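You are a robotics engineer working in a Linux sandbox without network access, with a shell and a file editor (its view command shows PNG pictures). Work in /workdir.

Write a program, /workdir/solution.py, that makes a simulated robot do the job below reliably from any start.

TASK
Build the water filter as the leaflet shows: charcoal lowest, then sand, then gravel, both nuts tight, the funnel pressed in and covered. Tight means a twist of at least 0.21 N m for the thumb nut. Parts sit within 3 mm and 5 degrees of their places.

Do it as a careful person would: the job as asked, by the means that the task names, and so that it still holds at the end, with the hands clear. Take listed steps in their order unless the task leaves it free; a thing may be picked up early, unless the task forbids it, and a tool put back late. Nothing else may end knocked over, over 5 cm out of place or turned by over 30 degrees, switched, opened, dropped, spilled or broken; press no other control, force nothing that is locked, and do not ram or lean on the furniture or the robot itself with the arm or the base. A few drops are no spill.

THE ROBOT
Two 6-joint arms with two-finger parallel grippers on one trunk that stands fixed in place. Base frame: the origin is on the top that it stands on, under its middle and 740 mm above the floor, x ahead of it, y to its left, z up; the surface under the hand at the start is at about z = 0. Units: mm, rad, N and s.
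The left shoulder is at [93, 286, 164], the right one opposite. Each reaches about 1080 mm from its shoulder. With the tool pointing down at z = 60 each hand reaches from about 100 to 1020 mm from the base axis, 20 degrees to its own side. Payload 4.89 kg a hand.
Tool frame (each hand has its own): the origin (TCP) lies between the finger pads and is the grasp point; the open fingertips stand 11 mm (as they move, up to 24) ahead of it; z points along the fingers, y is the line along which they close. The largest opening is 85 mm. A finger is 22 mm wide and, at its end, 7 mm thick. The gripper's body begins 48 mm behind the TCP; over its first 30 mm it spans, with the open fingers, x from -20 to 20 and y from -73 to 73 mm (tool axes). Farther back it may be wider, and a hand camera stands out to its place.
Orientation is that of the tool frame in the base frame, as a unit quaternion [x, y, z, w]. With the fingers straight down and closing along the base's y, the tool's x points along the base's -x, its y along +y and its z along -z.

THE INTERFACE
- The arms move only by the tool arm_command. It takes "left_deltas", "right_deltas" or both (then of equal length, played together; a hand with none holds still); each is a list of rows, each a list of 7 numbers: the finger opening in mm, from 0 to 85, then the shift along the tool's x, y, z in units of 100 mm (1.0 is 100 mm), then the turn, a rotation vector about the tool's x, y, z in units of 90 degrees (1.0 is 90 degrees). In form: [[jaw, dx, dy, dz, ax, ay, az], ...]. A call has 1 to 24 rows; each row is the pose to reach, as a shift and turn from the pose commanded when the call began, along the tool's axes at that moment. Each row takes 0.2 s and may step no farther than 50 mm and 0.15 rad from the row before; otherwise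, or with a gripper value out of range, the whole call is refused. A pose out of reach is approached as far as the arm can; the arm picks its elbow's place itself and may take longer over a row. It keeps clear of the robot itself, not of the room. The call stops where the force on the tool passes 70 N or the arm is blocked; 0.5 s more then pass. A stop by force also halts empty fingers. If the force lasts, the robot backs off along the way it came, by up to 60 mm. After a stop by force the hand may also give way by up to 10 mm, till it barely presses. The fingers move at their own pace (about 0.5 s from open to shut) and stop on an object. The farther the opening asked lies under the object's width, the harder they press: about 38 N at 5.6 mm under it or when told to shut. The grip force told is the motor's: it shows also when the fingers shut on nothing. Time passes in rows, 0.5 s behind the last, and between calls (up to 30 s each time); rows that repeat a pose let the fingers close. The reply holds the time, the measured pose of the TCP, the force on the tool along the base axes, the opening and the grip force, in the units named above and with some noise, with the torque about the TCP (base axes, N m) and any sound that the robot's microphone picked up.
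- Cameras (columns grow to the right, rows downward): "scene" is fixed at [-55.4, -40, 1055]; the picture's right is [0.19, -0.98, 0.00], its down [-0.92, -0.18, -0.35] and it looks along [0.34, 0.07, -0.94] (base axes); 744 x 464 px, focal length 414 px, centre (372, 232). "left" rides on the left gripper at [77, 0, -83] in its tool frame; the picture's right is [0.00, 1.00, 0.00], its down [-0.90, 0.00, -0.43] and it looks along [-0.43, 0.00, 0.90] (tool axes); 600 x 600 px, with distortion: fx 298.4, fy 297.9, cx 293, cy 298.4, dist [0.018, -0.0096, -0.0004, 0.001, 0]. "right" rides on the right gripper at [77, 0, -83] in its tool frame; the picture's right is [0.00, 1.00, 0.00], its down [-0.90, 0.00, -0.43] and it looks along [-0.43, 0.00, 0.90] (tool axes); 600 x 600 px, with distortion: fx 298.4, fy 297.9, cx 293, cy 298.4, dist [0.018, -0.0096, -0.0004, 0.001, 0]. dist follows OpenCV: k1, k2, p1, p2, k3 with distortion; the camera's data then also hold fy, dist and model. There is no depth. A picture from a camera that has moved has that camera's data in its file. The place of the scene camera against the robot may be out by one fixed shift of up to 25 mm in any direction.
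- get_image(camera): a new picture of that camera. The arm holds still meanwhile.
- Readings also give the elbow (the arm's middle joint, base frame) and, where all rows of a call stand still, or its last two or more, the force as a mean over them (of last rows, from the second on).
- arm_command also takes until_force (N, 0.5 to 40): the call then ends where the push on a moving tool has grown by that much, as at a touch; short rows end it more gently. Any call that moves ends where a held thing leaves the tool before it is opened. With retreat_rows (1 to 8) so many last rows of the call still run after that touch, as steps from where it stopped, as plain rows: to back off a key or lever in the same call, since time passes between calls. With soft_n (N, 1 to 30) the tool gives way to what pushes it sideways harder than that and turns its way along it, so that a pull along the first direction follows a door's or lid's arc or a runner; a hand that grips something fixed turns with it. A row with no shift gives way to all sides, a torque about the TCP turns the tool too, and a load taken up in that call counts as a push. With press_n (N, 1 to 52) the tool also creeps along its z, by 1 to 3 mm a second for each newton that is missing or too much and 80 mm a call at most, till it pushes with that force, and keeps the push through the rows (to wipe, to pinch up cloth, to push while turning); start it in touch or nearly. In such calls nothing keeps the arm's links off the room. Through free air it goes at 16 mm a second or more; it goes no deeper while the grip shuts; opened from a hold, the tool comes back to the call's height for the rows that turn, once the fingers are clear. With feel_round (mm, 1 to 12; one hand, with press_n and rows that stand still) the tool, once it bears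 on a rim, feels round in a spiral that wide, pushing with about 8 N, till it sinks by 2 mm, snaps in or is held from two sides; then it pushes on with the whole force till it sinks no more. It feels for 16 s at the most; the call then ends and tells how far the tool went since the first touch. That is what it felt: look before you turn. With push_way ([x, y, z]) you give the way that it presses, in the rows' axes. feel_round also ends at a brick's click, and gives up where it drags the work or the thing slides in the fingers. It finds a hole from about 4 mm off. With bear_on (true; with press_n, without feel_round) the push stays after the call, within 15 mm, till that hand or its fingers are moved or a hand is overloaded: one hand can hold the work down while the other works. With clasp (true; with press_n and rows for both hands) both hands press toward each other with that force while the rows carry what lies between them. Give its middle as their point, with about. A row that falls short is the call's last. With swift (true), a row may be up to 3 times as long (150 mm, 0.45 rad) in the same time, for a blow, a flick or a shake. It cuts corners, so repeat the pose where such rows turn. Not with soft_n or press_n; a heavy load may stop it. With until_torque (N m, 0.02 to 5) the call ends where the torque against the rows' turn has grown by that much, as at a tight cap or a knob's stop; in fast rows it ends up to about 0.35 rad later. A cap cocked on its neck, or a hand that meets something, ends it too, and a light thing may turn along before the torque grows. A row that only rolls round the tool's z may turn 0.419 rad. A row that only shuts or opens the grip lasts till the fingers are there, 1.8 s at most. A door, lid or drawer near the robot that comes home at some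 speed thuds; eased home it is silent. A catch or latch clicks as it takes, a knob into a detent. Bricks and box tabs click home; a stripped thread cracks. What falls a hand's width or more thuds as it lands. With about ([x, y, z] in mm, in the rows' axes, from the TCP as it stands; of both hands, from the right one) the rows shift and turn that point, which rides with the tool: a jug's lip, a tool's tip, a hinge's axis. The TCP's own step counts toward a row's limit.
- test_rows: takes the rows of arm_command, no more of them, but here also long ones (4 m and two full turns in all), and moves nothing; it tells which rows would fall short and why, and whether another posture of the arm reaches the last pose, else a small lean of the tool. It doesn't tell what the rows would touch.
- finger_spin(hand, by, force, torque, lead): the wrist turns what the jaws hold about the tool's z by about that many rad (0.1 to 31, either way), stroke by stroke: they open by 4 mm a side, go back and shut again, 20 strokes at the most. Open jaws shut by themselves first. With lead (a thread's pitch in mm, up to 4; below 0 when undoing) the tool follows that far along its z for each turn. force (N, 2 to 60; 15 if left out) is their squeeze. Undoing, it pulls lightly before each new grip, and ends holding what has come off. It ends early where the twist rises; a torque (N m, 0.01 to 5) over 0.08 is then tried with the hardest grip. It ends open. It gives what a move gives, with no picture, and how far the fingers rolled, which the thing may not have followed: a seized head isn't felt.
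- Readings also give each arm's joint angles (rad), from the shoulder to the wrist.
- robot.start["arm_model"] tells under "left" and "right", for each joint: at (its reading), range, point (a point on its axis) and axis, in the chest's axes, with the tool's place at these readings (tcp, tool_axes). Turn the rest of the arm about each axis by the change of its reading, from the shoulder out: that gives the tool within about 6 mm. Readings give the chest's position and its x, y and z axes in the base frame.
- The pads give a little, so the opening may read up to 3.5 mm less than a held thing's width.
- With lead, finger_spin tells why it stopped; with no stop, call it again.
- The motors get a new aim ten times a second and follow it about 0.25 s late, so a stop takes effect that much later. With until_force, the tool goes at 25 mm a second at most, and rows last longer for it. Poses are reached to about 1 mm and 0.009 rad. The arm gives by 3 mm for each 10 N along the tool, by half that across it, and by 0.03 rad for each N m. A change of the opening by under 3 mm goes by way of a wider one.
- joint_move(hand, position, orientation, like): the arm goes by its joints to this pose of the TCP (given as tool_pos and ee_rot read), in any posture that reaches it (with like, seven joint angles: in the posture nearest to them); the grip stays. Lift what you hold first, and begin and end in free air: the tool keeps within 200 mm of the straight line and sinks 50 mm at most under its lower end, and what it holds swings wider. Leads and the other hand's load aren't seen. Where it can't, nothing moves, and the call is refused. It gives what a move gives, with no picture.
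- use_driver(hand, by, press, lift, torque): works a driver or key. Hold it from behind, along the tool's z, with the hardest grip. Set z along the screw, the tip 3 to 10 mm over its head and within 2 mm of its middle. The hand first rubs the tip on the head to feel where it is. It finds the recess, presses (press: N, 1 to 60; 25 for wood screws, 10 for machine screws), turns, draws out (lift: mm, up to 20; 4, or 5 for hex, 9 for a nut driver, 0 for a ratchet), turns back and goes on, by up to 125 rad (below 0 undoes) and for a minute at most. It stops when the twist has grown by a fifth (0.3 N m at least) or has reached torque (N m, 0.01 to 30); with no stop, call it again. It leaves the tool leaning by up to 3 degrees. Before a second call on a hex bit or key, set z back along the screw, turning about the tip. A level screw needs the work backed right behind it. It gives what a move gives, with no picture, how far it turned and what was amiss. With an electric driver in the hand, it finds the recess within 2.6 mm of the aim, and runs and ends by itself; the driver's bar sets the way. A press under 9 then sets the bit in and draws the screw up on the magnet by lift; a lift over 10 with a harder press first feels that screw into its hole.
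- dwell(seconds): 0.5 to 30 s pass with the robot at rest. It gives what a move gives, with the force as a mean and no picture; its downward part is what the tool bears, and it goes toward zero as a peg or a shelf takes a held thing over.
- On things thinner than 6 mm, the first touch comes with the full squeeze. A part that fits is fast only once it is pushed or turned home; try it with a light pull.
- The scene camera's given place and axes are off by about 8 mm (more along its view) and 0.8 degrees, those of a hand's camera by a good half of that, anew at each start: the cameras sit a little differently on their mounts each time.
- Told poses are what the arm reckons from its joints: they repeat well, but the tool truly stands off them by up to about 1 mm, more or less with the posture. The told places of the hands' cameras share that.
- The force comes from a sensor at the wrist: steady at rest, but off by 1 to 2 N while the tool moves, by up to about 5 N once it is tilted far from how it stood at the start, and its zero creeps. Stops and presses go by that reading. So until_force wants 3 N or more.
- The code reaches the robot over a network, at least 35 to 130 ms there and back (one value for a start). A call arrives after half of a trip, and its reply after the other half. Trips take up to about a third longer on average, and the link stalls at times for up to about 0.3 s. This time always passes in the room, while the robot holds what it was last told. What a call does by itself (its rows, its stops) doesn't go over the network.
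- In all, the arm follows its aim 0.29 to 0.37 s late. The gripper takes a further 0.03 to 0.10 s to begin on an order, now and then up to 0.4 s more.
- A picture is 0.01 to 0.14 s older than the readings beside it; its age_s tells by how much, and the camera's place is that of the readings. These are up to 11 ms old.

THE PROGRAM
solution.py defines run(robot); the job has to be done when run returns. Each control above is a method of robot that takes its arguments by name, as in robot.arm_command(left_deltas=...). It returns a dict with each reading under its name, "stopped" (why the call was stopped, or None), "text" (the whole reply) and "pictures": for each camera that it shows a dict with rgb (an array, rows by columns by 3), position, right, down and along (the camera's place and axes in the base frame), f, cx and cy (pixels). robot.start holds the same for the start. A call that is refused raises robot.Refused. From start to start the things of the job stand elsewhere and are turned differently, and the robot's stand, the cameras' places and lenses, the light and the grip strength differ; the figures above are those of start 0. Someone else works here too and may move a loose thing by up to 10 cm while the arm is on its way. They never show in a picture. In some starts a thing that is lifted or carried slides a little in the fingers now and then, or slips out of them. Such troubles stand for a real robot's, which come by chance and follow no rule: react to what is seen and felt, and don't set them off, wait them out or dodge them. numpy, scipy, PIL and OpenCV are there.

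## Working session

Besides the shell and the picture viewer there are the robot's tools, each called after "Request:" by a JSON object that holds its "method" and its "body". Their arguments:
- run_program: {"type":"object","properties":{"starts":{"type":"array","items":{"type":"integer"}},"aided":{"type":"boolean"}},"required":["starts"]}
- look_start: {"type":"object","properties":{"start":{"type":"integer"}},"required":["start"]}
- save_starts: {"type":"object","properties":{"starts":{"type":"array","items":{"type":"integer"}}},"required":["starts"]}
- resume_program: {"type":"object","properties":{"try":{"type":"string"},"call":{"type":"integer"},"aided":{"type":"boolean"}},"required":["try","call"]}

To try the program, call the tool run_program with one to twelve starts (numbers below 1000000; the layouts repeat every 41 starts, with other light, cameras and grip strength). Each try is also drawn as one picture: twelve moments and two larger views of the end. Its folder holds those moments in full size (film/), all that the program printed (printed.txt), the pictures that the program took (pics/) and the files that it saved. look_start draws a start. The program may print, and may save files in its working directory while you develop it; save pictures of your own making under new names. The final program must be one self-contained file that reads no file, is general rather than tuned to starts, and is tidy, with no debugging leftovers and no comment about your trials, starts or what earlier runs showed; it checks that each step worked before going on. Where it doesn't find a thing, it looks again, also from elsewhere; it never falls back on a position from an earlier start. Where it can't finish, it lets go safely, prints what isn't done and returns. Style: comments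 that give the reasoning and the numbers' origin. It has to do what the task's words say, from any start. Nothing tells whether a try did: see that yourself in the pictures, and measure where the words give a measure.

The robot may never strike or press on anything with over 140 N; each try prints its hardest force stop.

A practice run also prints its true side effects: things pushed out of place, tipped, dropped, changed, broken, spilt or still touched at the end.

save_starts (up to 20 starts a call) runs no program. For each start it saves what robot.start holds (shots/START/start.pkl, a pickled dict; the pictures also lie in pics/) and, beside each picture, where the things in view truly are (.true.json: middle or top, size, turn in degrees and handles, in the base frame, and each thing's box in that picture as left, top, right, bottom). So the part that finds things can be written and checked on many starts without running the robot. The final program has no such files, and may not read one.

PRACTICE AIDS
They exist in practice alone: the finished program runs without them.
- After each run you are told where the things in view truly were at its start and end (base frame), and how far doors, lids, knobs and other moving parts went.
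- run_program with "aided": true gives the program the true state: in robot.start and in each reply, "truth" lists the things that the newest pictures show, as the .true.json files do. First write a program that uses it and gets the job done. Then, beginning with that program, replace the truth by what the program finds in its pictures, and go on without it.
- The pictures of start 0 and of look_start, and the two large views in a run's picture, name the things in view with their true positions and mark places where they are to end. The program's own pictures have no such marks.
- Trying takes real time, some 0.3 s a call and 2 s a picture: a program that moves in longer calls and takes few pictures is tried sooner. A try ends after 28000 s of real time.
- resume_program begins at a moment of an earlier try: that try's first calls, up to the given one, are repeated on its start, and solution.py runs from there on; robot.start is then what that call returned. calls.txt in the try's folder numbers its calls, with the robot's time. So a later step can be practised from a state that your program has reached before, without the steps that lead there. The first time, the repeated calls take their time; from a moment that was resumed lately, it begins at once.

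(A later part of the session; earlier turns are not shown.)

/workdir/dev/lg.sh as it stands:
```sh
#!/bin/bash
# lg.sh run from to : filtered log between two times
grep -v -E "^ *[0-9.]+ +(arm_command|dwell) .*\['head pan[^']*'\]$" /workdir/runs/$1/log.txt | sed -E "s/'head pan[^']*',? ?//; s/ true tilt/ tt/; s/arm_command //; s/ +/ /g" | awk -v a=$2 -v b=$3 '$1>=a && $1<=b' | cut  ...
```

Request:
{"method": "run_program", "body": {"starts": [0,2,3,7,16,18,21,23,25,28,34,35], "aided": true}}

```text
start 0: the program ran to its end; ended at 1116 s after 412 calls; force stops 0; side effects: none; picture: runs/014_start0/film.png
truly, at the start (base frame, mm): filter stand middle [360.0, -70.0, 111.0], turned 9.0 degrees; steel cup middle [106.0, -199.0, 26.0], turned 48.0 degrees; spacer sleeve middle [398.0, 300.0, 59.0], turned -91.0 degrees; spacer sleeve middle [397.0, 250.0, 59.0], turned -91.0 degrees; spout plate middle [369.0, 432.0, 12.0], turned -7.0 degrees; top plate middle [352.0, 50.0, 10.0], turned -174.0 degrees; charcoal cartridge middle [131.0, -50.0, 22.0], turned 39.0 degrees; sand cartridge middle [125.0, 43.0, 22.0], turned -179.0 degrees; gravel cartridge middle [220.0, -142.0, 22.0], turned -23.0 degrees; funnel lid middle [273.0, -237.0, 14.0], turned -163.0 degrees; thumb nut middle [207.0, -56.0, 8.0], turned -70.0 degrees; thumb nut middle [381.0, -254.0, 8.0], turned -178.0 degrees; funnel middle [272.0, 372.0, 22.0], turned 64.0 degrees; leaflet middle [564.0, -10.0, 133.0], turned -90.0 degrees; red fuse middle [347.0, -390.0, 23.0], turned -90.0 degrees
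truly, at the end (base frame, mm): filter stand middle [359.0, -69.0, 111.0], turned 10.0 degrees; steel cup middle [359.0, -69.0, 38.0], turned 88.0 degrees; spacer sleeve middle [304.0, -79.0, 142.0], turned -100.0 degrees; spacer sleeve middle [414.0, -60.0, 142.0], turned 98.0 degrees; spout plate middle [359.0, -70.0, 83.0], turned -170.0 degrees; top plate middle [359.0, -69.0, 206.0], turned -170.0 degrees; charcoal cartridge middle [358.0, -70.0, 109.0], turned 64.0 degrees; sand cartridge middle [358.0, -69.0, 145.0], turned -155.0 degrees; gravel cartridge middle [358.0, -70.0, 181.0], turned 2.0 degrees; funnel lid middle [359.0, -70.0, 264.0], turned 163.0 degrees; thumb nut middle [414.0, -60.0, 212.0], turned -75.0 degrees; thumb nut middle [304.0, -79.0, 212.0], turned -166.0 degrees; funnel middle [359.0, -69.0, 232.0], turned -86.0 degrees
1116 The filter is built.

start 2: the program ran to its end; ended at 1330 s after 460 calls; force stops 0; side effects: none; picture: runs/014_start2/film.png
truly, at the start (base frame, mm): filter stand middle [325.0, 17.0, 111.0], turned 90.0 degrees; steel cup middle [180.0, -6.0, 26.0], turned -77.0 degrees; spacer sleeve middle [465.0, 313.0, 59.0], turned -90.0 degrees; spacer sleeve middle [465.0, 263.0, 59.0], turned -90.0 degrees; spout plate middle [355.0, 397.0, 12.0], turned -44.0 degrees; top plate middle [182.0, 262.0, 10.0], turned -70.0 degrees; charcoal cartridge middle [437.0, 68.0, 22.0], turned -54.0 degrees; sand cartridge middle [445.0, -68.0, 22.0], turned -162.0 degrees; gravel cartridge middle [329.0, -177.0, 22.0], turned -176.0 degrees; funnel lid middle [408.0, -257.0, 14.0], turned -176.0 degrees; thumb nut middle [416.0, -179.0, 8.0], turned -168.0 degrees; thumb nut middle [275.0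, -270.0, 8.0], turned 50.0 degrees; funnel middle [376.0, 234.0, 31.0], turned -2.0 degrees; leaflet middle [614.0, -10.0, 133.0], turned -90.0 degrees; parts holder middle [381.0, 243.0, 14.0], turned -90.0 degrees
truly, at the end (base frame, mm): filter stand middle [327.0, 22.0, 111.0], turned 92.0 degrees; steel cup middle [326.0, 21.0, 38.0], turned -90.0 degrees; spacer sleeve middle [328.0, -34.0, 142.0], turned 164.0 degrees; spacer sleeve middle [326.0, 77.0, 142.0], turned 47.0 degrees; spout plate middle [326.0, 21.0, 83.0], turned -89.0 degrees; top plate middle [327.0, 21.0, 206.0], turned -89.0 degrees; charcoal cartridge middle [326.0, 21.0, 109.0], turned -68.0 degrees; sand cartridge middle [326.0, 20.0, 145.0], turned -161.0 degrees; gravel cartridge middle [327.0, 20.0, 181.0], turned -144.0 degrees; funnel lid middle [326.0, 21.0, 264.0], turned -160.0 degrees; thumb nut middle [328.0, -34.0, 212.0], turned 45.0 degrees; thumb nut middle [325.0, 78.0, 212.0], turned 38.0 degrees; funnel middle [327.0, 21.0, 232.0], turned 19.0 degrees
1330 The filter is built.

start 3: the program ran to its end; ended at 808 s after 356 calls; force stops 0; side effects: none; picture: runs/014_start3/film.png
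truly, at the start (base frame, mm): filter stand middle [332.0, 78.0, 111.0], turned 85.0 degrees; steel cup middle [155.0, 47.0, 26.0], turned 6.0 degrees; spacer sleeve middle [395.0, 365.0, 59.0], turned -90.0 degrees; spacer sleeve middle [395.0, 315.0, 59.0], turned -90.0 degrees; spout plate middle [142.0, 290.0, 12.0], turned 158.0 degrees; top plate middle [258.0, 415.0, 12.0], turned 1.0 degrees; charcoal cartridge middle [325.0, -90.0, 22.0], turned 115.0 degrees; sand cartridge middle [140.0, 134.0, 22.0], turned -69.0 degrees; gravel cartridge middle [135.0, -204.0, 22.0], turned 7.0 degrees; funnel lid middle [385.0, -214.0, 14.0], turned -61.0 degrees; thumb nut middle [228.0, 2.0, 8.0], turned 120.0 degrees; thumb nut middle [309.0, -234.0, 8.0], turned -121.0 degrees; funnel middle [466.0, 344.0, 26.0], turned 72.0 degrees; leaflet middle [556.0, 51.0, 133.0], turned -87.0 degrees; parts holder middle [310.0, 295.0, 14.0], turned -90.0 degrees
truly, at the end (base frame, mm): filter stand middle [332.0, 78.0, 111.0], turned 85.0 degrees; steel cup middle [331.0, 78.0, 38.0], turned -15.0 degrees; spacer sleeve middle [395.0, 365.0, 59.0], turned -90.0 degrees; spacer sleeve middle [434.0, -48.0, 9.0], turned 178.0 degrees; spout plate middle [333.0, 77.0, 83.0], turned 85.0 degrees; top plate middle [258.0, 415.0, 12.0], turned 1.0 degrees; charcoal cartridge middle [332.0, 78.0, 110.0], turned 124.0 degrees; sand cartridge middle [332.0, 78.0, 146.0], turned -89.0 degrees; gravel cartridge middle [331.0, 78.0, 182.0], turned 31.0 degrees; funnel lid middle [385.0, -214.0, 14.0], turned -61.0 degrees; thumb nut middle [228.0, 2.0, 8.0], turned 120.0 degrees; thumb nut middle [309.0, -234.0, 8.0], turned -121.0 degrees; funnel middle [466.0, 344.0, 26.0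], turned 72.0 degrees; parts holder middle [310.0, 295.0, 14.0], turned -90.0 degrees; leaflet middle [556.0, 51.0, 133.0], turned -87.0 degrees
244 spout plate: it left the fingers
632 first sleeve: nothing bears it in its seat
791 first sleeve: out of reach
792 first sleeve: out of reach
793 first sleeve: out of reach
795 first sleeve: out of reach
796 first sleeve: out of reach
797 first sleeve: out of reach
799 first sleeve: out of reach
800 first sleeve: out of reach
808 The arms stay where they are: out of reach
808 Not done: first sleeve, second sleeve, top plate, first nut, second nut, funnel, lid

start 7: the program ran to its end; ended at 1650 s after 660 calls; force stops 0; side effects: none; picture: runs/014_start7/film.png
truly, at the start (base frame, mm): filter stand middle [347.0, -144.0, 111.0], turned -77.0 degrees; steel cup middle [100.0, -80.0, 26.0], turned -6.0 degrees; spacer sleeve middle [316.0, 260.0, 59.0], turned -102.0 degrees; spacer sleeve middle [306.0, 211.0, 59.0], turned -102.0 degrees; spout plate middle [81.0, 182.0, 12.0], turned 90.0 degrees; top plate middle [224.0, 208.0, 27.0], turned -102.0 degrees; charcoal cartridge middle [262.0, -339.0, 22.0], turned -63.0 degrees; sand cartridge middle [238.0, 1.0, 22.0], turned 36.0 degrees; gravel cartridge middle [77.0, -286.0, 22.0], turned 27.0 degrees; funnel lid middle [376.0, -290.0, 14.0], turned -72.0 degrees; thumb nut middle [422.0, -398.0, 8.0], turned -177.0 degrees; thumb nut middle [232.0, -173.0, 8.0], turned 141.0 degrees; funnel middle [368.0, -6.0, 26.0], turned -83.0 degrees; leaflet middle [552.0, -70.0, 133.0], turned -87.0 degrees; blue fuse middle [347.0, -476.0, 23.0], turned -90.0 degrees; red fuse middle [347.0, -440.0, 23.0], turned -90.0 degrees
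truly, at the end (base frame, mm): filter stand middle [351.0, -149.0, 111.0], turned -83.0 degrees; steel cup middle [350.0, -149.0, 38.0], turned -29.0 degrees; spacer sleeve middle [344.0, -93.0, 142.0], turned -93.0 degrees; spacer sleeve middle [357.0, -204.0, 142.0], turned 173.0 degrees; spout plate middle [351.0, -149.0, 83.0], turned 97.0 degrees; top plate middle [350.0, -148.0, 206.0], turned -83.0 degrees; charcoal cartridge middle [351.0, -149.0, 109.0], turned 50.0 degrees; sand cartridge middle [351.0, -149.0, 145.0], turned 41.0 degrees; gravel cartridge middle [351.0, -149.0, 181.0], turned -161.0 degrees; funnel lid middle [376.0, -290.0, 14.0], turned -72.0 degrees; thumb nut middle [357.0, -205.0, 212.0], turned 114.0 degrees; thumb nut middle [344.0, -93.0, 212.0], turned 87.0 degrees; funnel middle [368.0, -6.0, 26.0], turned -83.0 degrees
218 charcoal: it is not where it was
372 sand: it left the fingers
373 sand: stopped in row 2 (left hand): the held thing left the tool; the commanded pose is now the measured one
1207 second nut: the stand is not to be seen
1281 second nut: the stand is not to be seen
1370 second nut: the stand is not to be seen
1457 second nut: the stand is not to be seen
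1546 second nut: the stand is not to be seen
1633 second nut: the stand is not to be seen
1650 Not done: second nut, funnel, lid

start 16: the program ran to its end; ended at 224 s after 89 calls; force stops 0; side effects: none; picture: runs/014_start16/film.png
truly, at the start (base frame, mm): filter stand middle [182.0, 123.0, 111.0], turned 150.0 degrees; steel cup middle [254.0, -73.0, 26.0], turned 35.0 degrees; spacer sleeve middle [410.0, 468.0, 59.0], turned -81.0 degrees; spacer sleeve middle [418.0, 419.0, 59.0], turned -81.0 degrees; spout plate middle [216.0, 440.0, 17.0], turned -117.0 degrees; top plate middle [409.0, 563.0, 10.0], turned 141.0 degrees; charcoal cartridge middle [155.0, -51.0, 22.0], turned 95.0 degrees; sand cartridge middle [445.0, -81.0, 22.0], turned -178.0 degrees; gravel cartridge middle [444.0, 64.0, 22.0], turned 117.0 degrees; funnel lid middle [400.0, -166.0, 14.0], turned -10.0 degrees; thumb nut middle [209.0, -159.0, 8.0], turned -85.0 degrees; thumb nut middle [589.0, -193.0, 8.0], turned 16.0 degrees; funnel middle [336.0, 95.0, 26.0], turned -19.0 degrees; leaflet middle [614.0, 90.0, 133.0], turned -90.0 degrees; parts holder middle [337.0, 386.0, 14.0], turned -81.0 degrees; red fuse middle [397.0, -290.0, 23.0], turned -90.0 degrees
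truly, at the end (base frame, mm): filter stand middle [182.0, 123.0, 111.0], turned 150.0 degrees; steel cup middle [182.0, 124.0, 38.0], turned 94.0 degrees; spacer sleeve middle [410.0, 468.0, 59.0], turned -81.0 degrees; spacer sleeve middle [418.0, 419.0, 59.0], turned -81.0 degrees; spout plate middle [215.0, 439.0, 17.0], turned -119.0 degrees; top plate middle [409.0, 563.0, 10.0], turned 141.0 degrees; charcoal cartridge middle [155.0, -51.0, 22.0], turned 95.0 degrees; sand cartridge middle [445.0, -81.0, 22.0], turned -178.0 degrees; gravel cartridge middle [444.0, 64.0, 22.0], turned 117.0 degrees; funnel lid middle [400.0, -166.0, 14.0], turned -10.0 degrees; thumb nut middle [209.0, -159.0, 8.0], turned -85.0 degrees; thumb nut middle [589.0, -193.0, 8.0], turned 16.0 degrees; funnel middle [336.0, 95.0, 26.0], turned -19.0 degrees
207 spout plate: there is no free way
207 spout plate: there is no free way
207 spout plate: there is no free way
207 spout plate: there is no free way
207 spout plate: there is no free way
207 spout plate: there is no free way
207 spout plate: there is no free way
207 spout plate: there is no free way
207 spout plate: there is no free way
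224 Not done: spout plate, charcoal, sand, gravel, first sleeve, second sleeve, top plate, first nut, second nut, funnel, lid

start 18: the program ran to its end; ended at 1235 s after 460 calls; force stops 0; side effects: none; picture: runs/014_start18/film.png
truly, at the start (base frame, mm): filter stand middle [404.0, -6.0, 111.0], turned 28.0 degrees; steel cup middle [164.0, -91.0, 26.0], turned -35.0 degrees; spacer sleeve middle [381.0, 306.0, 59.0], turned -82.0 degrees; spacer sleeve middle [388.0, 257.0, 59.0], turned -82.0 degrees; spout plate middle [271.0, 267.0, 18.0], turned 48.0 degrees; top plate middle [161.0, 41.0, 10.0], turned -110.0 degrees; charcoal cartridge middle [279.0, -134.0, 22.0], turned -107.0 degrees; sand cartridge middle [387.0, -139.0, 22.0], turned 57.0 degrees; gravel cartridge middle [256.0, -217.0, 22.0], turned 23.0 degrees; funnel lid middle [435.0, -254.0, 14.0], turned -43.0 degrees; thumb nut middle [273.0, -68.0, 8.0], turned 104.0 degrees; thumb nut middle [217.0, -295.0, 8.0], turned 50.0 degrees; funnel middle [426.0, 109.0, 22.0], turned -140.0 degrees; leaflet middle [614.0, -10.0, 133.0], turned -90.0 degrees; red fuse middle [397.0, -390.0, 23.0], turned -90.0 degrees; parts holder middle [307.0, 225.0, 14.0], turned -82.0 degrees
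truly, at the end (base frame, mm): filter stand middle [403.0, -3.0, 111.0], turned 30.0 degrees; steel cup middle [403.0, -4.0, 38.0], turned -5.0 degrees; spacer sleeve middle [452.0, 25.0, 142.0], turned 52.0 degrees; spacer sleeve middle [353.0, -30.0, 142.0], turned 113.0 degrees; spout plate middle [403.0, -4.0, 83.0], turned 30.0 degrees; top plate middle [403.0, -3.0, 206.0], turned -151.0 degrees; charcoal cartridge middle [403.0, -4.0, 109.0], turned -77.0 degrees; sand cartridge middle [403.0, -4.0, 145.0], turned 102.0 degrees; gravel cartridge middle [403.0, -4.0, 181.0], turned 38.0 degrees; funnel lid middle [403.0, -3.0, 264.0], turned -72.0 degrees; thumb nut middle [451.0, 25.0, 212.0], turned 71.0 degrees; thumb nut middle [354.0, -31.0, 212.0], turned 22.0 degrees; funnel middle [403.0, -3.0, 232.0], turned -75.0 degrees
1235 The filter is built.

start 21: the program ran to its end; ended at 1275 s after 478 calls; force stops 0; side effects: none; picture: runs/014_start21/film.png
truly, at the start (base frame, mm): filter stand middle [312.0, 66.0, 111.0], turned -91.0 degrees; steel cup middle [185.0, -105.0, 26.0], turned 51.0 degrees; spacer sleeve middle [384.0, 366.0, 59.0], turned -100.0 degrees; spacer sleeve middle [375.0, 316.0, 59.0], turned -100.0 degrees; spout plate middle [114.0, 277.0, 12.0], turned -154.0 degrees; top plate middle [309.0, 402.0, 19.0], turned -76.0 degrees; charcoal cartridge middle [129.0, -246.0, 22.0], turned -173.0 degrees; sand cartridge middle [334.0, -150.0, 22.0], turned -3.0 degrees; gravel cartridge middle [168.0, -3.0, 22.0], turned -174.0 degrees; funnel lid middle [534.0, -294.0, 14.0], turned 167.0 degrees; thumb nut middle [300.0, -86.0, 8.0], turned 4.0 degrees; thumb nut middle [103.0, -144.0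, 8.0], turned -57.0 degrees; funnel middle [122.0, 98.0, 26.0], turned -6.0 degrees; leaflet middle [553.0, 92.0, 133.0], turned -87.0 degrees; red fuse middle [347.0, -340.0, 23.0], turned -90.0 degrees; blue fuse middle [347.0, -376.0, 23.0], turned -90.0 degrees
truly, at the end (base frame, mm): filter stand middle [313.0, 66.0, 111.0], turned -91.0 degrees; steel cup middle [313.0, 65.0, 38.0], turned 51.0 degrees; spacer sleeve middle [313.0, 122.0, 142.0], turned 96.0 degrees; spacer sleeve middle [311.0, 10.0, 142.0], turned -70.0 degrees; spout plate middle [313.0, 66.0, 83.0], turned -91.0 degrees; top plate middle [312.0, 65.0, 206.0], turned -91.0 degrees; charcoal cartridge middle [313.0, 66.0, 109.0], turned -146.0 degrees; sand cartridge middle [314.0, 66.0, 145.0], turned -5.0 degrees; gravel cartridge middle [313.0, 65.0, 181.0], turned -160.0 degrees; funnel lid middle [313.0, 64.0, 264.0], turned -150.0 degrees; thumb nut middle [314.0, 122.0, 212.0], turned -97.0 degrees; thumb nut middle [311.0, 10.0, 212.0], turned -87.0 degrees; funnel middle [312.0, 65.0, 232.0], turned -37.0 degrees
1275 The filter is built.

start 23: the program ran to its end; ended at 1505 s after 667 calls; force stops 0; side effects: none; picture: runs/014_start23/film.png
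truly, at the start (base frame, mm): filter stand middle [212.0, -109.0, 111.0], turned -90.0 degrees; steel cup middle [370.0, -116.0, 26.0], turned 170.0 degrees; spacer sleeve middle [295.0, 291.0, 59.0], turned -67.0 degrees; spacer sleeve middle [314.0, 245.0, 59.0], turned -67.0 degrees; spout plate middle [174.0, 255.0, 17.0], turned 115.0 degrees; top plate middle [112.0, -59.0, 10.0], turned -95.0 degrees; charcoal cartridge middle [490.0, -382.0, 22.0], turned 21.0 degrees; sand cartridge middle [347.0, 13.0, 22.0], turned -93.0 degrees; gravel cartridge middle [196.0, -242.0, 22.0], turned 116.0 degrees; funnel lid middle [18.0, -267.0, 14.0], turned 68.0 degrees; funnel middle [322.0, 133.0, 31.0], turned -45.0 degrees; leaflet middle [514.0, -110.0, 133.0], turned -90.0 degrees; leaflet middle [514.0, -780.0, 133.0], turned -90.0 degrees; parts holder middle [243.0, -558.0, 10.0], turned -90.0 degrees
truly, at the end (base frame, mm): filter stand middle [212.0, -109.0, 111.0], turned -90.0 degrees; steel cup middle [212.0, -109.0, 38.0], turned -164.0 degrees; spacer sleeve middle [212.0, -52.0, 142.0], turned -23.0 degrees; spacer sleeve middle [334.0, -126.0, 9.0], turned 0.0 degrees; spout plate middle [212.0, -109.0, 83.0], turned 91.0 degrees; top plate middle [112.0, -59.0, 10.0], turned -95.0 degrees; charcoal cartridge middle [211.0, -110.0, 110.0], turned -54.0 degrees; sand cartridge middle [211.0, -109.0, 146.0], turned -78.0 degrees; gravel cartridge middle [212.0, -109.0, 182.0], turned 117.0 degrees; funnel lid middle [18.0, -267.0, 14.0], turned 68.0 degrees; thumb nut middle [310.0, -363.0, 8.0], turned -140.0 degrees; thumb nut middle [155.0, -355.0, 8.0], turned -11.0 degrees; funnel middle [321.0, 133.0, 31.0], turned -46.0 degrees
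486 second sleeve: nothing bears it in its seat
624 second sleeve: it left the fingers
768 second sleeve: the fingers did not get hold of it
876 second sleeve: the hand met something on its way down
975 second sleeve: stopped in row 3 (right hand): the arm was blocked (hand on something outside); the commanded pose is now the measured one
1100 second sleeve: there is no free way
1194 second sleeve: there is no free way
1352 second sleeve: the fingers did not get hold of it
1495 second sleeve: the fingers did not get hold of it
1505 Not done: second sleeve, top plate, first nut, second nut, funnel, lid

start 25: the program ran to its end; ended at 2403 s after 950 calls; force stops 0; side effects: none; picture: runs/014_start25/film.png
truly, at the start (base frame, mm): filter stand middle [318.0, -28.0, 111.0], turned -169.0 degrees; steel cup middle [206.0, -208.0, 26.0], turned -93.0 degrees; spacer sleeve middle [339.0, 264.0, 59.0], turned -77.0 degrees; spacer sleeve middle [350.0, 215.0, 59.0], turned -77.0 degrees; spout plate middle [487.0, 283.0, 12.0], turned -104.0 degrees; top plate middle [276.0, 178.0, 27.0], turned -77.0 degrees; charcoal cartridge middle [172.0, -19.0, 22.0], turned 15.0 degrees; sand cartridge middle [512.0, -300.0, 22.0], turned -123.0 degrees; gravel cartridge middle [453.0, -92.0, 22.0], turned -25.0 degrees; funnel lid middle [388.0, -190.0, 14.0], turned -5.0 degrees; thumb nut middle [319.0, -332.0, 8.0], turned 133.0 degrees; thumb nut middle [155.0, -342.0, 8.0], turned -97.0 degrees; funnel middle [378.0, 108.0, 31.0], turned -173.0 degrees; leaflet middle [603.0, -27.0, 133.0], turned -90.0 degrees; parts holder middle [271.0, 177.0, 14.0], turned -77.0 degrees; red fuse middle [397.0, -440.0, 23.0], turned -90.0 degrees
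truly, at the end (base frame, mm): filter stand middle [323.0, -29.0, 111.0], turned -176.0 degrees; steel cup middle [322.0, -29.0, 38.0], turned -74.0 degrees; spacer sleeve middle [266.0, -33.0, 142.0], turned -28.0 degrees; spout plate middle [322.0, -29.0, 83.0], turned -175.0 degrees; top plate middle [322.0, -29.0, 206.0], turned -176.0 degrees; charcoal cartridge middle [322.0, -29.0, 109.0], turned 35.0 degrees; sand cartridge middle [322.0, -30.0, 145.0], turned -134.0 degrees; funnel lid middle [321.0, -28.0, 264.0], turned 5.0 degrees; thumb nut middle [378.0, -24.0, 212.0], turned -37.0 degrees; thumb nut middle [267.0, -33.0, 212.0], turned 91.0 degrees; funnel middle [322.0, -29.0, 232.0], turned -109.0 degrees
147 cup: it left the fingers
357 sand: it left the fingers
599 first sleeve: the stand is not to be seen
736 first sleeve: it does not stay in one place
840 first sleeve: it is not where it was
988 first sleeve: it does not stay in one place
1141 first sleeve: it is not where it was
1265 first sleeve: the fingers did not get hold of it
1421 first sleeve: the fingers did not get hold of it
2231 lid: it does not lie in the fingers as it should
2403 The filter is built.

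start 28: the program ran to its end; ended at 1795 s after 813 calls; force stops 0; side effects: wf sand on the floor; picture: runs/014_start28/film.png
truly, at the start (base frame, mm): filter stand middle [199.0, -67.0, 111.0], turned 152.0 degrees; steel cup middle [426.0, -204.0, 26.0], turned -6.0 degrees; spacer sleeve middle [445.0, 215.0, 59.0], turned -90.0 degrees; spacer sleeve middle [445.0, 165.0, 59.0], turned -90.0 degrees; spout plate middle [157.0, 107.0, 12.0], turned -117.0 degrees; top plate middle [417.0, 39.0, 20.0], turned 55.0 degrees; charcoal cartridge middle [240.0, -235.0, 22.0], turned -172.0 degrees; sand cartridge middle [191.0, -346.0, 22.0], turned 38.0 degrees; gravel cartridge middle [581.0, -396.0, 22.0], turned 110.0 degrees; funnel lid middle [323.0, -205.0, 14.0], turned -179.0 degrees; thumb nut middle [300.0, -405.0, 8.0], turned -2.0 degrees; thumb nut middle [428.0, -295.0, 8.0], turned -98.0 degrees; funnel middle [329.0, 346.0, 26.0], turned -5.0 degrees; leaflet middle [614.0, -110.0, 133.0], turned -90.0 degrees; red fuse middle [397.0, -490.0, 23.0], turned -90.0 degrees; parts holder middle [360.0, 145.0, 14.0], turned -90.0 degrees
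truly, at the end (base frame, mm): filter stand middle [199.0, -67.0, 111.0], turned 152.0 degrees; steel cup middle [198.0, -68.0, 38.0], turned 18.0 degrees; spacer sleeve middle [445.0, 215.0, 59.0], turned -90.0 degrees; spacer sleeve middle [445.0, 165.0, 59.0], turned -90.0 degrees; spout plate middle [198.0, -67.0, 83.0], turned -28.0 degrees; top plate middle [417.0, 39.0, 20.0], turned 55.0 degrees; charcoal cartridge middle [198.0, -67.0, 110.0], turned 175.0 degrees; sand cartridge middle [-739.0, -788.0, -714.0], turned -134.0 degrees; gravel cartridge middle [581.0, -396.0, 22.0], turned 110.0 degrees; funnel lid middle [323.0, -205.0, 14.0], turned -179.0 degrees; thumb nut middle [300.0, -405.0, 8.0], turned -2.0 degrees; thumb nut middle [428.0, -295.0, 8.0], turned -98.0 degrees; funnel middle [329.0, 346.0, 26.0], turned -5.0 degrees
145 cup: it left the fingers
346 sand: it left the fingers
517 sand: it is not to be seen
696 sand: it is not to be seen
876 sand: it is not to be seen
1055 sand: it is not to be seen
1232 sand: it is not to be seen
1408 sand: it is not to be seen
1585 sand: it is not to be seen
1765 sand: it is not to be seen
1794 Not done: sand, gravel, first sleeve, second sleeve, top plate, first nut, second nut, funnel, lid

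start 34: the program ran to its end; ended at 1071 s after 381 calls; force stops 0; side effects: none; picture: runs/014_start34/film.png
truly, at the start (base frame, mm): filter stand middle [348.0, -38.0, 111.0], turned -94.0 degrees; steel cup middle [455.0, -8.0, 26.0], turned -115.0 degrees; spacer sleeve middle [453.0, 276.0, 59.0], turned -91.0 degrees; spacer sleeve middle [453.0, 226.0, 59.0], turned -91.0 degrees; spout plate middle [301.0, 163.0, 19.0], turned 89.0 degrees; top plate middle [375.0, 339.0, 13.0], turned -76.0 degrees; charcoal cartridge middle [389.0, -192.0, 22.0], turned 98.0 degrees; sand cartridge middle [242.0, 4.0, 22.0], turned -29.0 degrees; gravel cartridge middle [252.0, -207.0, 22.0], turned 72.0 degrees; funnel lid middle [556.0, -344.0, 14.0], turned -92.0 degrees; thumb nut middle [384.0, -343.0, 8.0], turned -163.0 degrees; thumb nut middle [167.0, -303.0, 8.0], turned 63.0 degrees; funnel middle [130.0, 177.0, 26.0], turned 167.0 degrees; leaflet middle [618.0, -60.0, 133.0], turned -89.0 degrees; red fuse middle [397.0, -440.0, 23.0], turned -90.0 degrees; blue fuse middle [397.0, -476.0, 23.0], turned -90.0 degrees
truly, at the end (base frame, mm): filter stand middle [346.0, -39.0, 111.0], turned -96.0 degrees; steel cup middle [345.0, -39.0, 38.0], turned -107.0 degrees; spacer sleeve middle [352.0, 17.0, 142.0], turned -113.0 degrees; spacer sleeve middle [340.0, -95.0, 142.0], turned -162.0 degrees; spout plate middle [345.0, -39.0, 83.0], turned 84.0 degrees; top plate middle [346.0, -38.0, 206.0], turned -97.0 degrees; charcoal cartridge middle [345.0, -39.0, 109.0], turned 122.0 degrees; sand cartridge middle [345.0, -39.0, 145.0], turned -35.0 degrees; gravel cartridge middle [345.0, -39.0, 181.0], turned 95.0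 degrees; funnel lid middle [345.0, -38.0, 264.0], turned -68.0 degrees; thumb nut middle [352.0, 17.0, 212.0], turned -104.0 degrees; thumb nut middle [340.0, -94.0, 212.0], turned 73.0 degrees; funnel middle [346.0, -38.0, 232.0], turned 161.0 degrees
1071 The filter is built.

start 35: the program ran to its end; ended at 895 s after 371 calls; force stops 0; side effects: none; picture: runs/014_start35/film.png
truly, at the start (base frame, mm): filter stand middle [334.0, -36.0, 111.0], turned -64.0 degrees; steel cup middle [98.0, -178.0, 26.0], turned -66.0 degrees; spacer sleeve middle [445.0, 315.0, 59.0], turned -90.0 degrees; spacer sleeve middle [445.0, 265.0, 59.0], turned -90.0 degrees; spout plate middle [145.0, 179.0, 12.0], turned -16.0 degrees; top plate middle [364.0, 367.0, 10.0], turned 180.0 degrees; charcoal cartridge middle [165.0, 80.0, 22.0], turned -81.0 degrees; sand cartridge middle [351.0, -190.0, 22.0], turned 41.0 degrees; gravel cartridge middle [297.0, -283.0, 22.0], turned 158.0 degrees; funnel lid middle [606.0, -304.0, 14.0], turned 180.0 degrees; thumb nut middle [468.0, -145.0, 8.0], turned -153.0 degrees; thumb nut middle [275.0, -203.0, 8.0], turned 88.0 degrees; funnel middle [582.0, 272.0, 26.0], turned 85.0 degrees; leaflet middle [607.0, -2.0, 133.0], turned -89.0 degrees; parts holder middle [360.0, 245.0, 14.0], turned -90.0 degrees; red fuse middle [397.0, -390.0, 23.0], turned -90.0 degrees
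truly, at the end (base frame, mm): filter stand middle [334.0, -36.0, 111.0], turned -64.0 degrees; steel cup middle [433.0, 72.0, 27.0], turned -135.0 degrees; spacer sleeve middle [445.0, 315.0, 59.0], turned -90.0 degrees; spacer sleeve middle [445.0, 265.0, 59.0], turned -90.0 degrees; spout plate middle [145.0, 179.0, 12.0], turned -16.0 degrees; top plate middle [364.0, 367.0, 10.0], turned 180.0 degrees; charcoal cartridge middle [165.0, 80.0, 22.0], turned -81.0 degrees; sand cartridge middle [351.0, -190.0, 22.0], turned 41.0 degrees; gravel cartridge middle [297.0, -283.0, 22.0], turned 158.0 degrees; funnel lid middle [606.0, -304.0, 14.0], turned 180.0 degrees; thumb nut middle [468.0, -145.0, 8.0], turned -153.0 degrees; thumb nut middle [275.0, -203.0, 8.0], turned 88.0 degrees; funnel middle [582.0, 272.0, 26.0], turned 85.0 degrees
153 cup: it left the fingers
258 cup: it is not where it was
442 cup: it left the fingers
443 cup: stopped in row 2 (left hand): the held thing left the tool; the commanded pose is now the measured one
742 cup: it is not where it was
894 Not done: cup, spout plate, charcoal, sand, gravel, first sleeve, second sleeve, top plate, first nut, second nut, funnel, lid
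```

```bash
cd /workdir; for s in 3 7 23 25 28 35; do echo "== $s"; dev/lg.sh 014_start$s 0 3000 170 | grep -B7 "left the fingers" | grep -E "grip|shut|route|thud|left the|lower|heard"; done
```

```text
== 3
 219.8 grip right w 24 spin -45 lean 0 tool lean 0 risk 0.0 prospect 26 cpu 0.8
 225.8 grip right w 24 spin 45 lean 0 tool lean 0 risk 0.0 prospect 26 cpu 0.8
 241.7 shut 23.9 40.0 [ 509.1 -295.9 42. ] F [0.6 0.2 1.2]
 244.5 {'until_force': 10} [509.0, -295.8, 76.1] F [1.0, 0.0, -0.4] w 0.0 ['stopped in row 8 (right hand): the held thing left the tool']
 244.5 PRINT spout plate: it left the fingers
== 7
 354.3 grip left w 52 spin -45 lean 0 tool lean 0 risk 0.0 prospect 26 cpu 0.7
 369.2 shut 51.2 33.7 [238.2 2.2 30.9] F [0.7 0.1 0.2]
 371.9 PRINT sand: it left the fingers
== 23
 580.0 grip right w 20 spin -75 lean 60 tool lean 33 risk 0.3 prospect 24.5 cpu 4.4
 618.2 shut 18.8 30.8 [339. 32.2 30.1] F [ 2.8 -0.6 1.4]
 620.5 route 320 to [ 224.7 -179.2 316.5] cpu 0.2
 624.5 {} [294.7, -140.4, 312.2] F [1.3, 0.6, -0.3] w 0.0 ['heard: thud', 'stopped in row 16 (right hand): the held thing left the tool']
 624.5 PRINT second sleeve: it left the fingers
== 25
 135.2 shut 52.8 33.7 [ 206.3 -208.8 46.4] F [-0.2 1.6 -0.4]
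 137.3 route 298 to [318.2 -28.6 297.5] cpu 0.1
 146.7 {'until_force': 4} [317.6, -28.9, 221.4] F [-0.1, 0.5, -0.8] w 0.0 ['heard: thud', 'stopped in row 15 (right hand): the held thing left the tool']
 146.7 PRINT cup: it left the fingers
 322.4 grip right w 52 spin 45 lean 0 tool lean 0 risk 0.0 prospect 26 cpu 0.7
 354.0 shut 51.1 33.8 [ 513.6 -301.8 30.7] F [ 0. -0.2 -1. ]
 357.0 PRINT sand: it left the fingers
== 28
 134.2 shut 54.1 24.5 [ 425.6 -204.5 46.3] F [0.4 0. 0.1]
 136.3 route 298 to [197.9 -68.1 297.5] cpu 0.3
 145.4 {'until_force': 4} [196.9, -67.7, 252.8] F [-0.1, -0.5, 0.0] w 0.0 ['heard: thud', 'stopped in row 10 (right hand): the held thing left the tool']
 145.4 PRINT cup: it left the fingers
 325.5 grip left w 52 spin -150 lean 15 tool lean 15 risk 0.0 prospect 26 cpu 2.0
 343.4 shut 51.2 24.4 [ 193.6 -344. 30.5] F [ 0. 0.7 -0.2]
 346.1 PRINT sand: it left the fingers
== 35
 83.6 grip left w 54 spin -75 lean 0 tool lean 0 risk 0.0 prospect 26 cpu 0.8
 147.3 shut 53.3 27.7 [ 97.5 -177.9 46.8] F [-0.5 -0.4 0.2]
 149.4 route 298 to [333.1 -36. 297.5] cpu 0.1
 153.2 {} [332.8, -35.6, 297.7] F [-0.3, -0.5, -0.2] w 0.0 ['heard: thud', 'stopped in row 13 (left hand): the held thing left the tool']
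 153.2 PRINT cup: it left the fingers
 394.8 route 339 to [430. 62.7 90.9] cpu 0.3
 423.0 grip left w 54 spin 150 lean 0 tool lean 0 risk 0.0 prospect 26 cpu 0.7
 439.6 shut 53.9 27.6 [428.2 69.3 46.7] F [-0.4 -0.6 0.3]
 441.9 PRINT cup: it left the fingers
```

View /workdir/runs/014_start28/film.png

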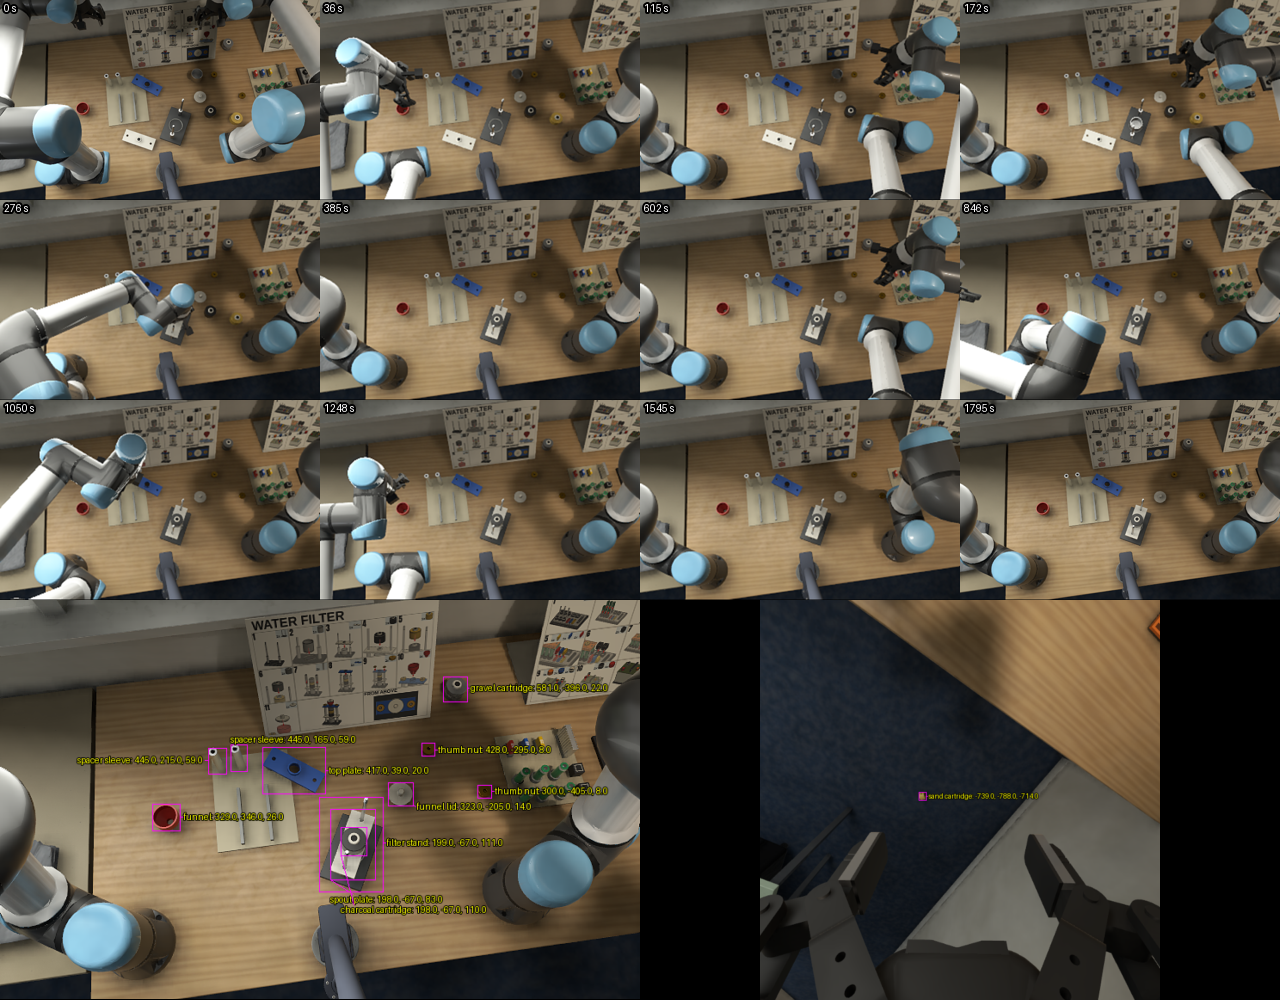

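```bash
cd /workdir; dev/lg.sh 014_start28 130 520 190 | grep -v "stand 0"; echo; dev/lg.sh 014_start7 365 460 190 | grep -v "stand 0";  dev/lg.sh 014_start25 350 450 190| grep -v "stand 0"
```

```text
 134.2 shut 54.1 24.5 [ 425.6 -204.5 46.3] F [0.4 0. 0.1]
 136.3 insert:cup pic 13
 136.3 route 298 to [197.9 -68.1 297.5] cpu 0.3
 141.5 load cup 0.56 at [199.3 -67.7 275.5] tilt 0.4 | err [ 0.3 0.3 -1.5] tt 0 moved [-1.4 0. 1.6] [ 0.1 0.3 -0. ]
 141.5 slid? cup 0.58 at [199.3 -67.7 275.3] tilt 0.5 | err [ 0.3 0.3 -1.7] tt 0 moved [-0. 0. 0.2] [-0. 0.2 0. ]
 145.4 {'until_force': 4} [196.9, -67.7, 252.8] F [-0.1, -0.5, 0.0] w 0.0 ['heard: thud', 'stopped in row 10 (right hand): the held thing left the tool']
 145.4 PRINT cup: it left the fingers
 145.4 survey:cup pic 14
 219.7 cup 0.75 at [197.2 -68. 37.3] tilt 0.0 | err [-0.8 0. -0.7] tt 0
 219.7 grasp:spout plate pic 26
 219.7 grip left w 24 spin -135 lean 0 tool lean 0 risk 0.0 prospect 26 cpu 0.9
 244.1 hover spout plate 0.72 at [157. 107.9 11.9] tilt 0.4 | err [-0. 0.9 -0.1] tt 0 dyaw 0.3 moved [ 1. 1.2 -0. ] [-0. 0. -0.1]
 251.8 {'until_force': 4} [157.1, 108.3, 40.0] F [0.1, 0.1, 0.7] w 37.8 ['stopped in row 12 (left hand): TOUCH']
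 253.9 shut 24.0 24.8 [157.1 108.3 41.8] F [ 0.1 0.2 -0.6]
 256.2 insert:spout plate pic 27
 256.2 route 293 to [197.8 -68.1 292.8] cpu 0.3
 262.4 load spout plate 0.69 at [198.5 -67.8 261.2] tilt 0.5 | err [-0.5 0.2 -0.8] tt 0 dyaw -0.1 moved [-0.5 0.8 0.8] [0.2 0.7 0.2]
 262.4 slid? spout plate 0.71 at [198.5 -67.9 261.4] tilt 0.4 | err [-0.5 0.1 -0.6] tt 0 dyaw -0.1 moved [ 0. -0. -0.2] [-0.2 -0.2 -0. ]
 266.6 load spout plate 0.71 at [197.8 -65.7 234.4] tilt 0.9 | err [-0.2 0.3 -0.6] tt 1 dyaw -0.1 moved [-0.1 0.1 0.1] [-0.4 -0.5 0. ]
 266.6 slid? spout plate 0.72 at [197.8 -65.7 234.4] tilt 0.9 | err [-0.2 0.3 -0.6] tt 1 dyaw -0.0 moved [-0. 0. 0.] [-0.2 0.2 -0.1]
 279.3 {'until_force': 5} [198.7, -68.1, 113.3] F [0.3, 0.0, 0.1] w 24.0 ['stopped in row 10 (left hand): TOUCH']
 279.3 lower True height -0.1
 281.9 inspect:spout plate pic 29
 283.1 off [1. 0.2 0.1] spout plate 0.75 at [199.4 -66.5 82.2] tilt 0.8 | err [-0.6 0.5 -0.8] tt 0 dyaw 0.0
 283.1 grasp:charcoal pic 30
 283.1 grip left w 52 spin -60 lean 0 tool lean 0 risk 0.0 prospect 26 cpu 0.8
 291.5 hover charcoal 0.71 at [ 239.8 -234. 21.4] tilt 0.0 | err [-0.2 1. -0.6] tt 0 moved [1.1 1. 0. ] [ 0. -0. -0.]
 299.8 shut 51.8 24.6 [ 240.1 -234.3 30.5] F [0.3 0. 0.5]
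 302.1 insert:charcoal pic 31
 302.1 route 282 to [198.3 -66.8 281.9] cpu 0.2
 306.6 load charcoal 0.63 at [197.3 -68.3 271.5] tilt 0.4 | err [-0.7 -0.3 -1.5] tt 0 moved [-0.2 0.6 0.7] [-0.1 -0.2 -0. ]
 306.6 slid? charcoal 0.63 at [197.3 -68.2 271.5] tilt 0.5 | err [-0.7 -0.2 -1.5] tt 0 moved [ 0. 0. -0.] [-0. -0.2 0. ]
 316.2 load charcoal 0.60 at [198.3 -67.1 125.2] tilt 1.9 | err [-0.7 -1.1 -1.8] tt 0 moved [-0.6 0.1 0.2] [-0.4 1.7 -0. ]
 316.2 slid? charcoal 0.59 at [198.4 -67.1 125.1] tilt 2.0 | err [-0.6 -1.1 -1.9] tt 0 moved [-0.1 0. 0.1] [-0.2 -0. -0. ]
 321.6 {'until_force': 5} [197.6, -65.8, 118.7] F [0.6, -0.4, 0.0] w 51.8 ['stopped in row 4 (left hand): TOUCH']
 321.6 lower True height -1.0
 324.3 inspect:charcoal pic 33
 325.5 off [-1.1 0.1 -1. ] charcoal 0.76 at [197.1 -66.4 108.3] tilt 0.2 | err [-0.9 0.6 -1.7] tt 0
 325.5 grasp:sand pic 34
 325.5 grip left w 52 spin -150 lean 15 tool lean 15 risk 0.0 prospect 26 cpu 2.0
 334.8 hover sand 0.62 at [ 191.2 -345.4 21.4] tilt 0.0 | err [ 0.2 0.6 -0.6] tt 0 moved [ 1.5 -0.7 -0.4] [-0. 0. 0.]
 343.4 shut 51.2 24.4 [ 193.6 -344. 30.5] F [ 0. 0.7 -0.2]
 346.1 PRINT sand: it left the fingers
 346.1 survey:sand pic 35
 355.3 {} [288.1, 300.0, 331.4] F [1.0, -0.6, 0.0] w 85.1 ['heard: thud, thud']
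 422.7 MISSING sand {((-739.0, -788.0, -714.0), 90)}
 516.7 MISSING sand {((-739.0, -788.0, -714.0), 90)}
 516.7 PRINT sand: it is not to be seen
 516.7 survey:sand pic 59

 369.2 shut 51.2 33.7 [238.2 2.2 30.9] F [0.7 0.1 0.2]
 371.9 {'until_force': 10} [238.5, 2.3, 66.9] F [-0.8, 1.0, 3.1] w 0.0 ['stopped in row 7 (left hand): TOUCH']
 371.9 PRINT sand: it left the fingers
 371.9 survey:sand pic 38
 373.0 {} [239.1, 1.6, 79.1] F [0.1, 0.5, 0.4] w 0.0 ['stopped in row 2 (left hand): the held thing left the tool']
 373.0 PRINT sand: stopped in row 2 (left hand): the held thing left the tool; the commanded pose is now the measured one
 373.0 survey:sand pic 38
 446.6 sand 0.52 at [240.8 4.8 21.4] tilt 0.0 | err [-1.2 0.8 -0.6] tt 0
 446.6 grasp:sand pic 50
 446.6 grip right w 52 spin 45 lean 0 tool lean 0 risk 0.0 prospect 26 cpu 0.8
 354.0 shut 51.1 33.8 [ 513.6 -301.8 30.7] F [ 0. -0.2 -1. ]
 357.0 {'until_force': 10} [513.9, -301.8, 66.8] F [-0.5, 0.6, 0.0] w 0.0 ['stopped in row 8 (right hand): TOUCH']
 357.0 PRINT sand: it left the fingers
 357.0 survey:sand pic 36
 431.4 sand 0.74 at [ 516.4 -301. 21.4] tilt 0.0 | err [ 0.4 -1. -0.6] tt 0
 431.4 grasp:sand pic 48
 431.4 grip right w 52 spin 45 lean 0 tool lean 0 risk 0.0 prospect 26 cpu 0.7
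```

```bash
cd /workdir; dev/lg.sh 014_start35 150 900 175 | grep -v -E "stand 0|slid\?"
```

```text
 153.2 {} [332.8, -35.6, 297.7] F [-0.3, -0.5, -0.2] w 0.0 ['heard: thud', 'stopped in row 13 (left hand): the held thing left the tool']
 153.2 PRINT cup: it left the fingers
 153.2 survey:cup pic 13
 226.4 cup 0.51 at [ 370.3 -639.4 31.2] tilt 86.7 | err [ 134.3 -544.4 4.2] tt 90
 226.4 grasp:cup pic 25
 226.4 grip right w 54 spin 60 lean 75 tool lean 36 risk 0.4 prospect 0 cpu 1.3
 257.5 hover cup 0.30 at [ 357.8 -639.7 31.2] tilt 86.7 | err [ 121.8 -544.7 4.2] tt 90 moved [-12.2 0.7 2.9] [-0.3 1.2 -1.8]
 257.5 PRINT cup: it is not where it was
 257.5 survey:cup pic 26
 338.2 cup 0.39 at [ 236.6 -100.9 27.1] tilt 89.7 | err [ 0.6 -5.9 0.1] tt 90
 338.2 grasp:cup pic 38
 338.2 grip left w 54 spin 90 lean 75 tool lean 15 risk 0.0 prospect 0 cpu 1.5
 379.0 hover cup 0.45 at [233.8 -95.1 27.1] tilt 89.7 | err [-2.2 -0.1 0.1] tt 90 moved [-0.6 -6.4 0.1] [ 0.6 -0. 2.2]
 379.0 grip left w 54 spin 90 lean 75 tool lean 15 risk 0.0 prospect 0 cpu 1.4
 384.0 hover cup 0.43 at [233.8 -95.2 27.1] tilt 89.7 | err [-2.2 -0.2 0.1] tt 90 moved [-0. 0.1 0. ] [ 0.1 -0. 0.4]
 392.5 shut 53.3 27.6 [248.1 -91.1 34.4] F [-0.4 -0.3 0.3]
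 394.8 insert:cup pic 40
 394.8 set_down:cup pic 40
 394.8 route 339 to [430. 62.7 90.9] cpu 0.3
 420.4 {'until_force': 4} [430.2, 62.6, 39.4] F [-0.9, 5.8, 4.8] w 53.3 ['stopped in row 11 (left hand): TOUCH']
 423.0 grasp:cup pic 40
 423.0 grip left w 54 spin 150 lean 0 tool lean 0 risk 0.0 prospect 26 cpu 0.7
 431.2 hover cup 0.34 at [428.4 69.6 26. ] tilt 0.0 | err [-1.6 0.6 0. ] tt 180 moved [ 1.2 -1.2 0. ] [-0. -0. 0.]
 439.6 shut 53.9 27.6 [428.2 69.3 46.7] F [-0.4 -0.6 0.3]
 441.9 PRINT cup: it left the fingers
 441.9 survey:cup pic 41
 442.9 {} [429.2, 69.2, 91.2] F [-0.3, -1.1, 0.2] w 0.0 ['stopped in row 2 (left hand): the held thing left the tool']
 442.9 PRINT cup: stopped in row 2 (left hand): the held thing left the tool; the commanded pose is now the measured one
 442.9 survey:cup pic 41
 516.1 cup 0.59 at [429. 78.6 26. ] tilt 180.0 | err [-1. 0.6 0. ] tt 180
 516.1 grasp:cup pic 53
 516.1 grip left w 54 spin 30 lean 135 tool lean 45 risk 1.6 prospect -12 cpu 1.0
 558.0 hover cup 0.42 at [426.6 78.7 26. ] tilt 180.0 | err [-3.4 0.7 0. ] tt 180 moved [ 1.5 -1.1 -1.6] [ 0. -0. -0.]
 566.6 shut 52.7 28.0 [421.7 80.9 24.2] F [ 1.1 -1.3 0.2]
 568.7 insert:cup pic 54
 568.7 set_down:cup pic 54
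 568.7 route 178 to [431.8 68.2 82.3] cpu 0.4
 585.5 {'until_force': 4} [431.8, 68.0, 37.9] F [1.4, -1.5, 0.0] w 52.7 ['stopped in row 6 (left hand): TOUCH']
 588.1 survey:cup pic 54
 669.5 cup 0.50 at [430. 66.8 27.2] tilt 89.5 | err [-1. 0.8 0.2] tt 90
 669.5 grasp:cup pic 66
 669.5 grip right w 54 spin -75 lean 60 tool lean 32 risk 0.1 prospect 0 cpu 2.5
 704.0 hover cup 0.49 at [430.7 65.6 27.2] tilt 89.5 | err [-0.3 -0.4 0.2] tt 90 moved [1.1 0.4 0.7] [ 0.4 0.2 -0.7]
 712.8 shut 53.6 27.6 [420.5 77.7 33.5] F [2.2 1. 0.2]
 714.9 insert:cup pic 67
 714.9 set_down:cup pic 67
 714.9 route 369 to [430. 63.5 93.5] cpu 0.6
 729.8 {'until_force': 4} [431.1, 63.1, 42.7] F [-1.6, -0.6, -1.2] w 53.6 ['stopped in row 11 (right hand): TOUCH']
 732.6 grasp:cup pic 67
 732.6 grip right w 54 spin -120 lean 0 tool lean 0 risk 0.0 prospect 26 cpu 0.7
 742.1 hover cup 0.27 at [432. 68.4 26. ] tilt 0.0 | err [ 2. -0.6 0. ] tt 180 moved [-0.2 -2.5 0. ] [-0. 0. -0.]
 742.1 PRINT cup: it is not where it was
 742.1 survey:cup pic 68
 814.7 cup 0.56 at [429.9 70.1 26. ] tilt 180.0 | err [-0.1 1.1 0. ] tt 180
 814.7 grasp:cup pic 80
 814.7 grip left w 54 spin 30 lean 135 tool lean 45 risk 1.7 prospect -12 cpu 1.0
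 854.2 hover cup 0.48 at [429.2 69.1 26. ] tilt 180.0 | err [-0.8 0.1 0. ] tt 180 moved [ 0.1 -1.2 -0.1] [-0. 0. 0.]
 862.6 shut 53.9 27.7 [424.5 71.7 23.8] F [ 1.3 -1.5 0.2]
 864.7 insert:cup pic 81
 864.7 set_down:cup pic 81
 864.7 route 178 to [431.8 68.2 82.3] cpu 0.3
 881.5 {'until_force': 4} [431.8, 68.2, 33.9] F [1.8, -1.7, -0.6] w 53.9 ['stopped in row 9 (left hand): TOUCH']
 894.5 PRINT Not done: cup, spout plate, charcoal, sand, gravel, first sleeve, second sleeve, top plate, first nut, second nut, funnel, lid
 894.5 end
```

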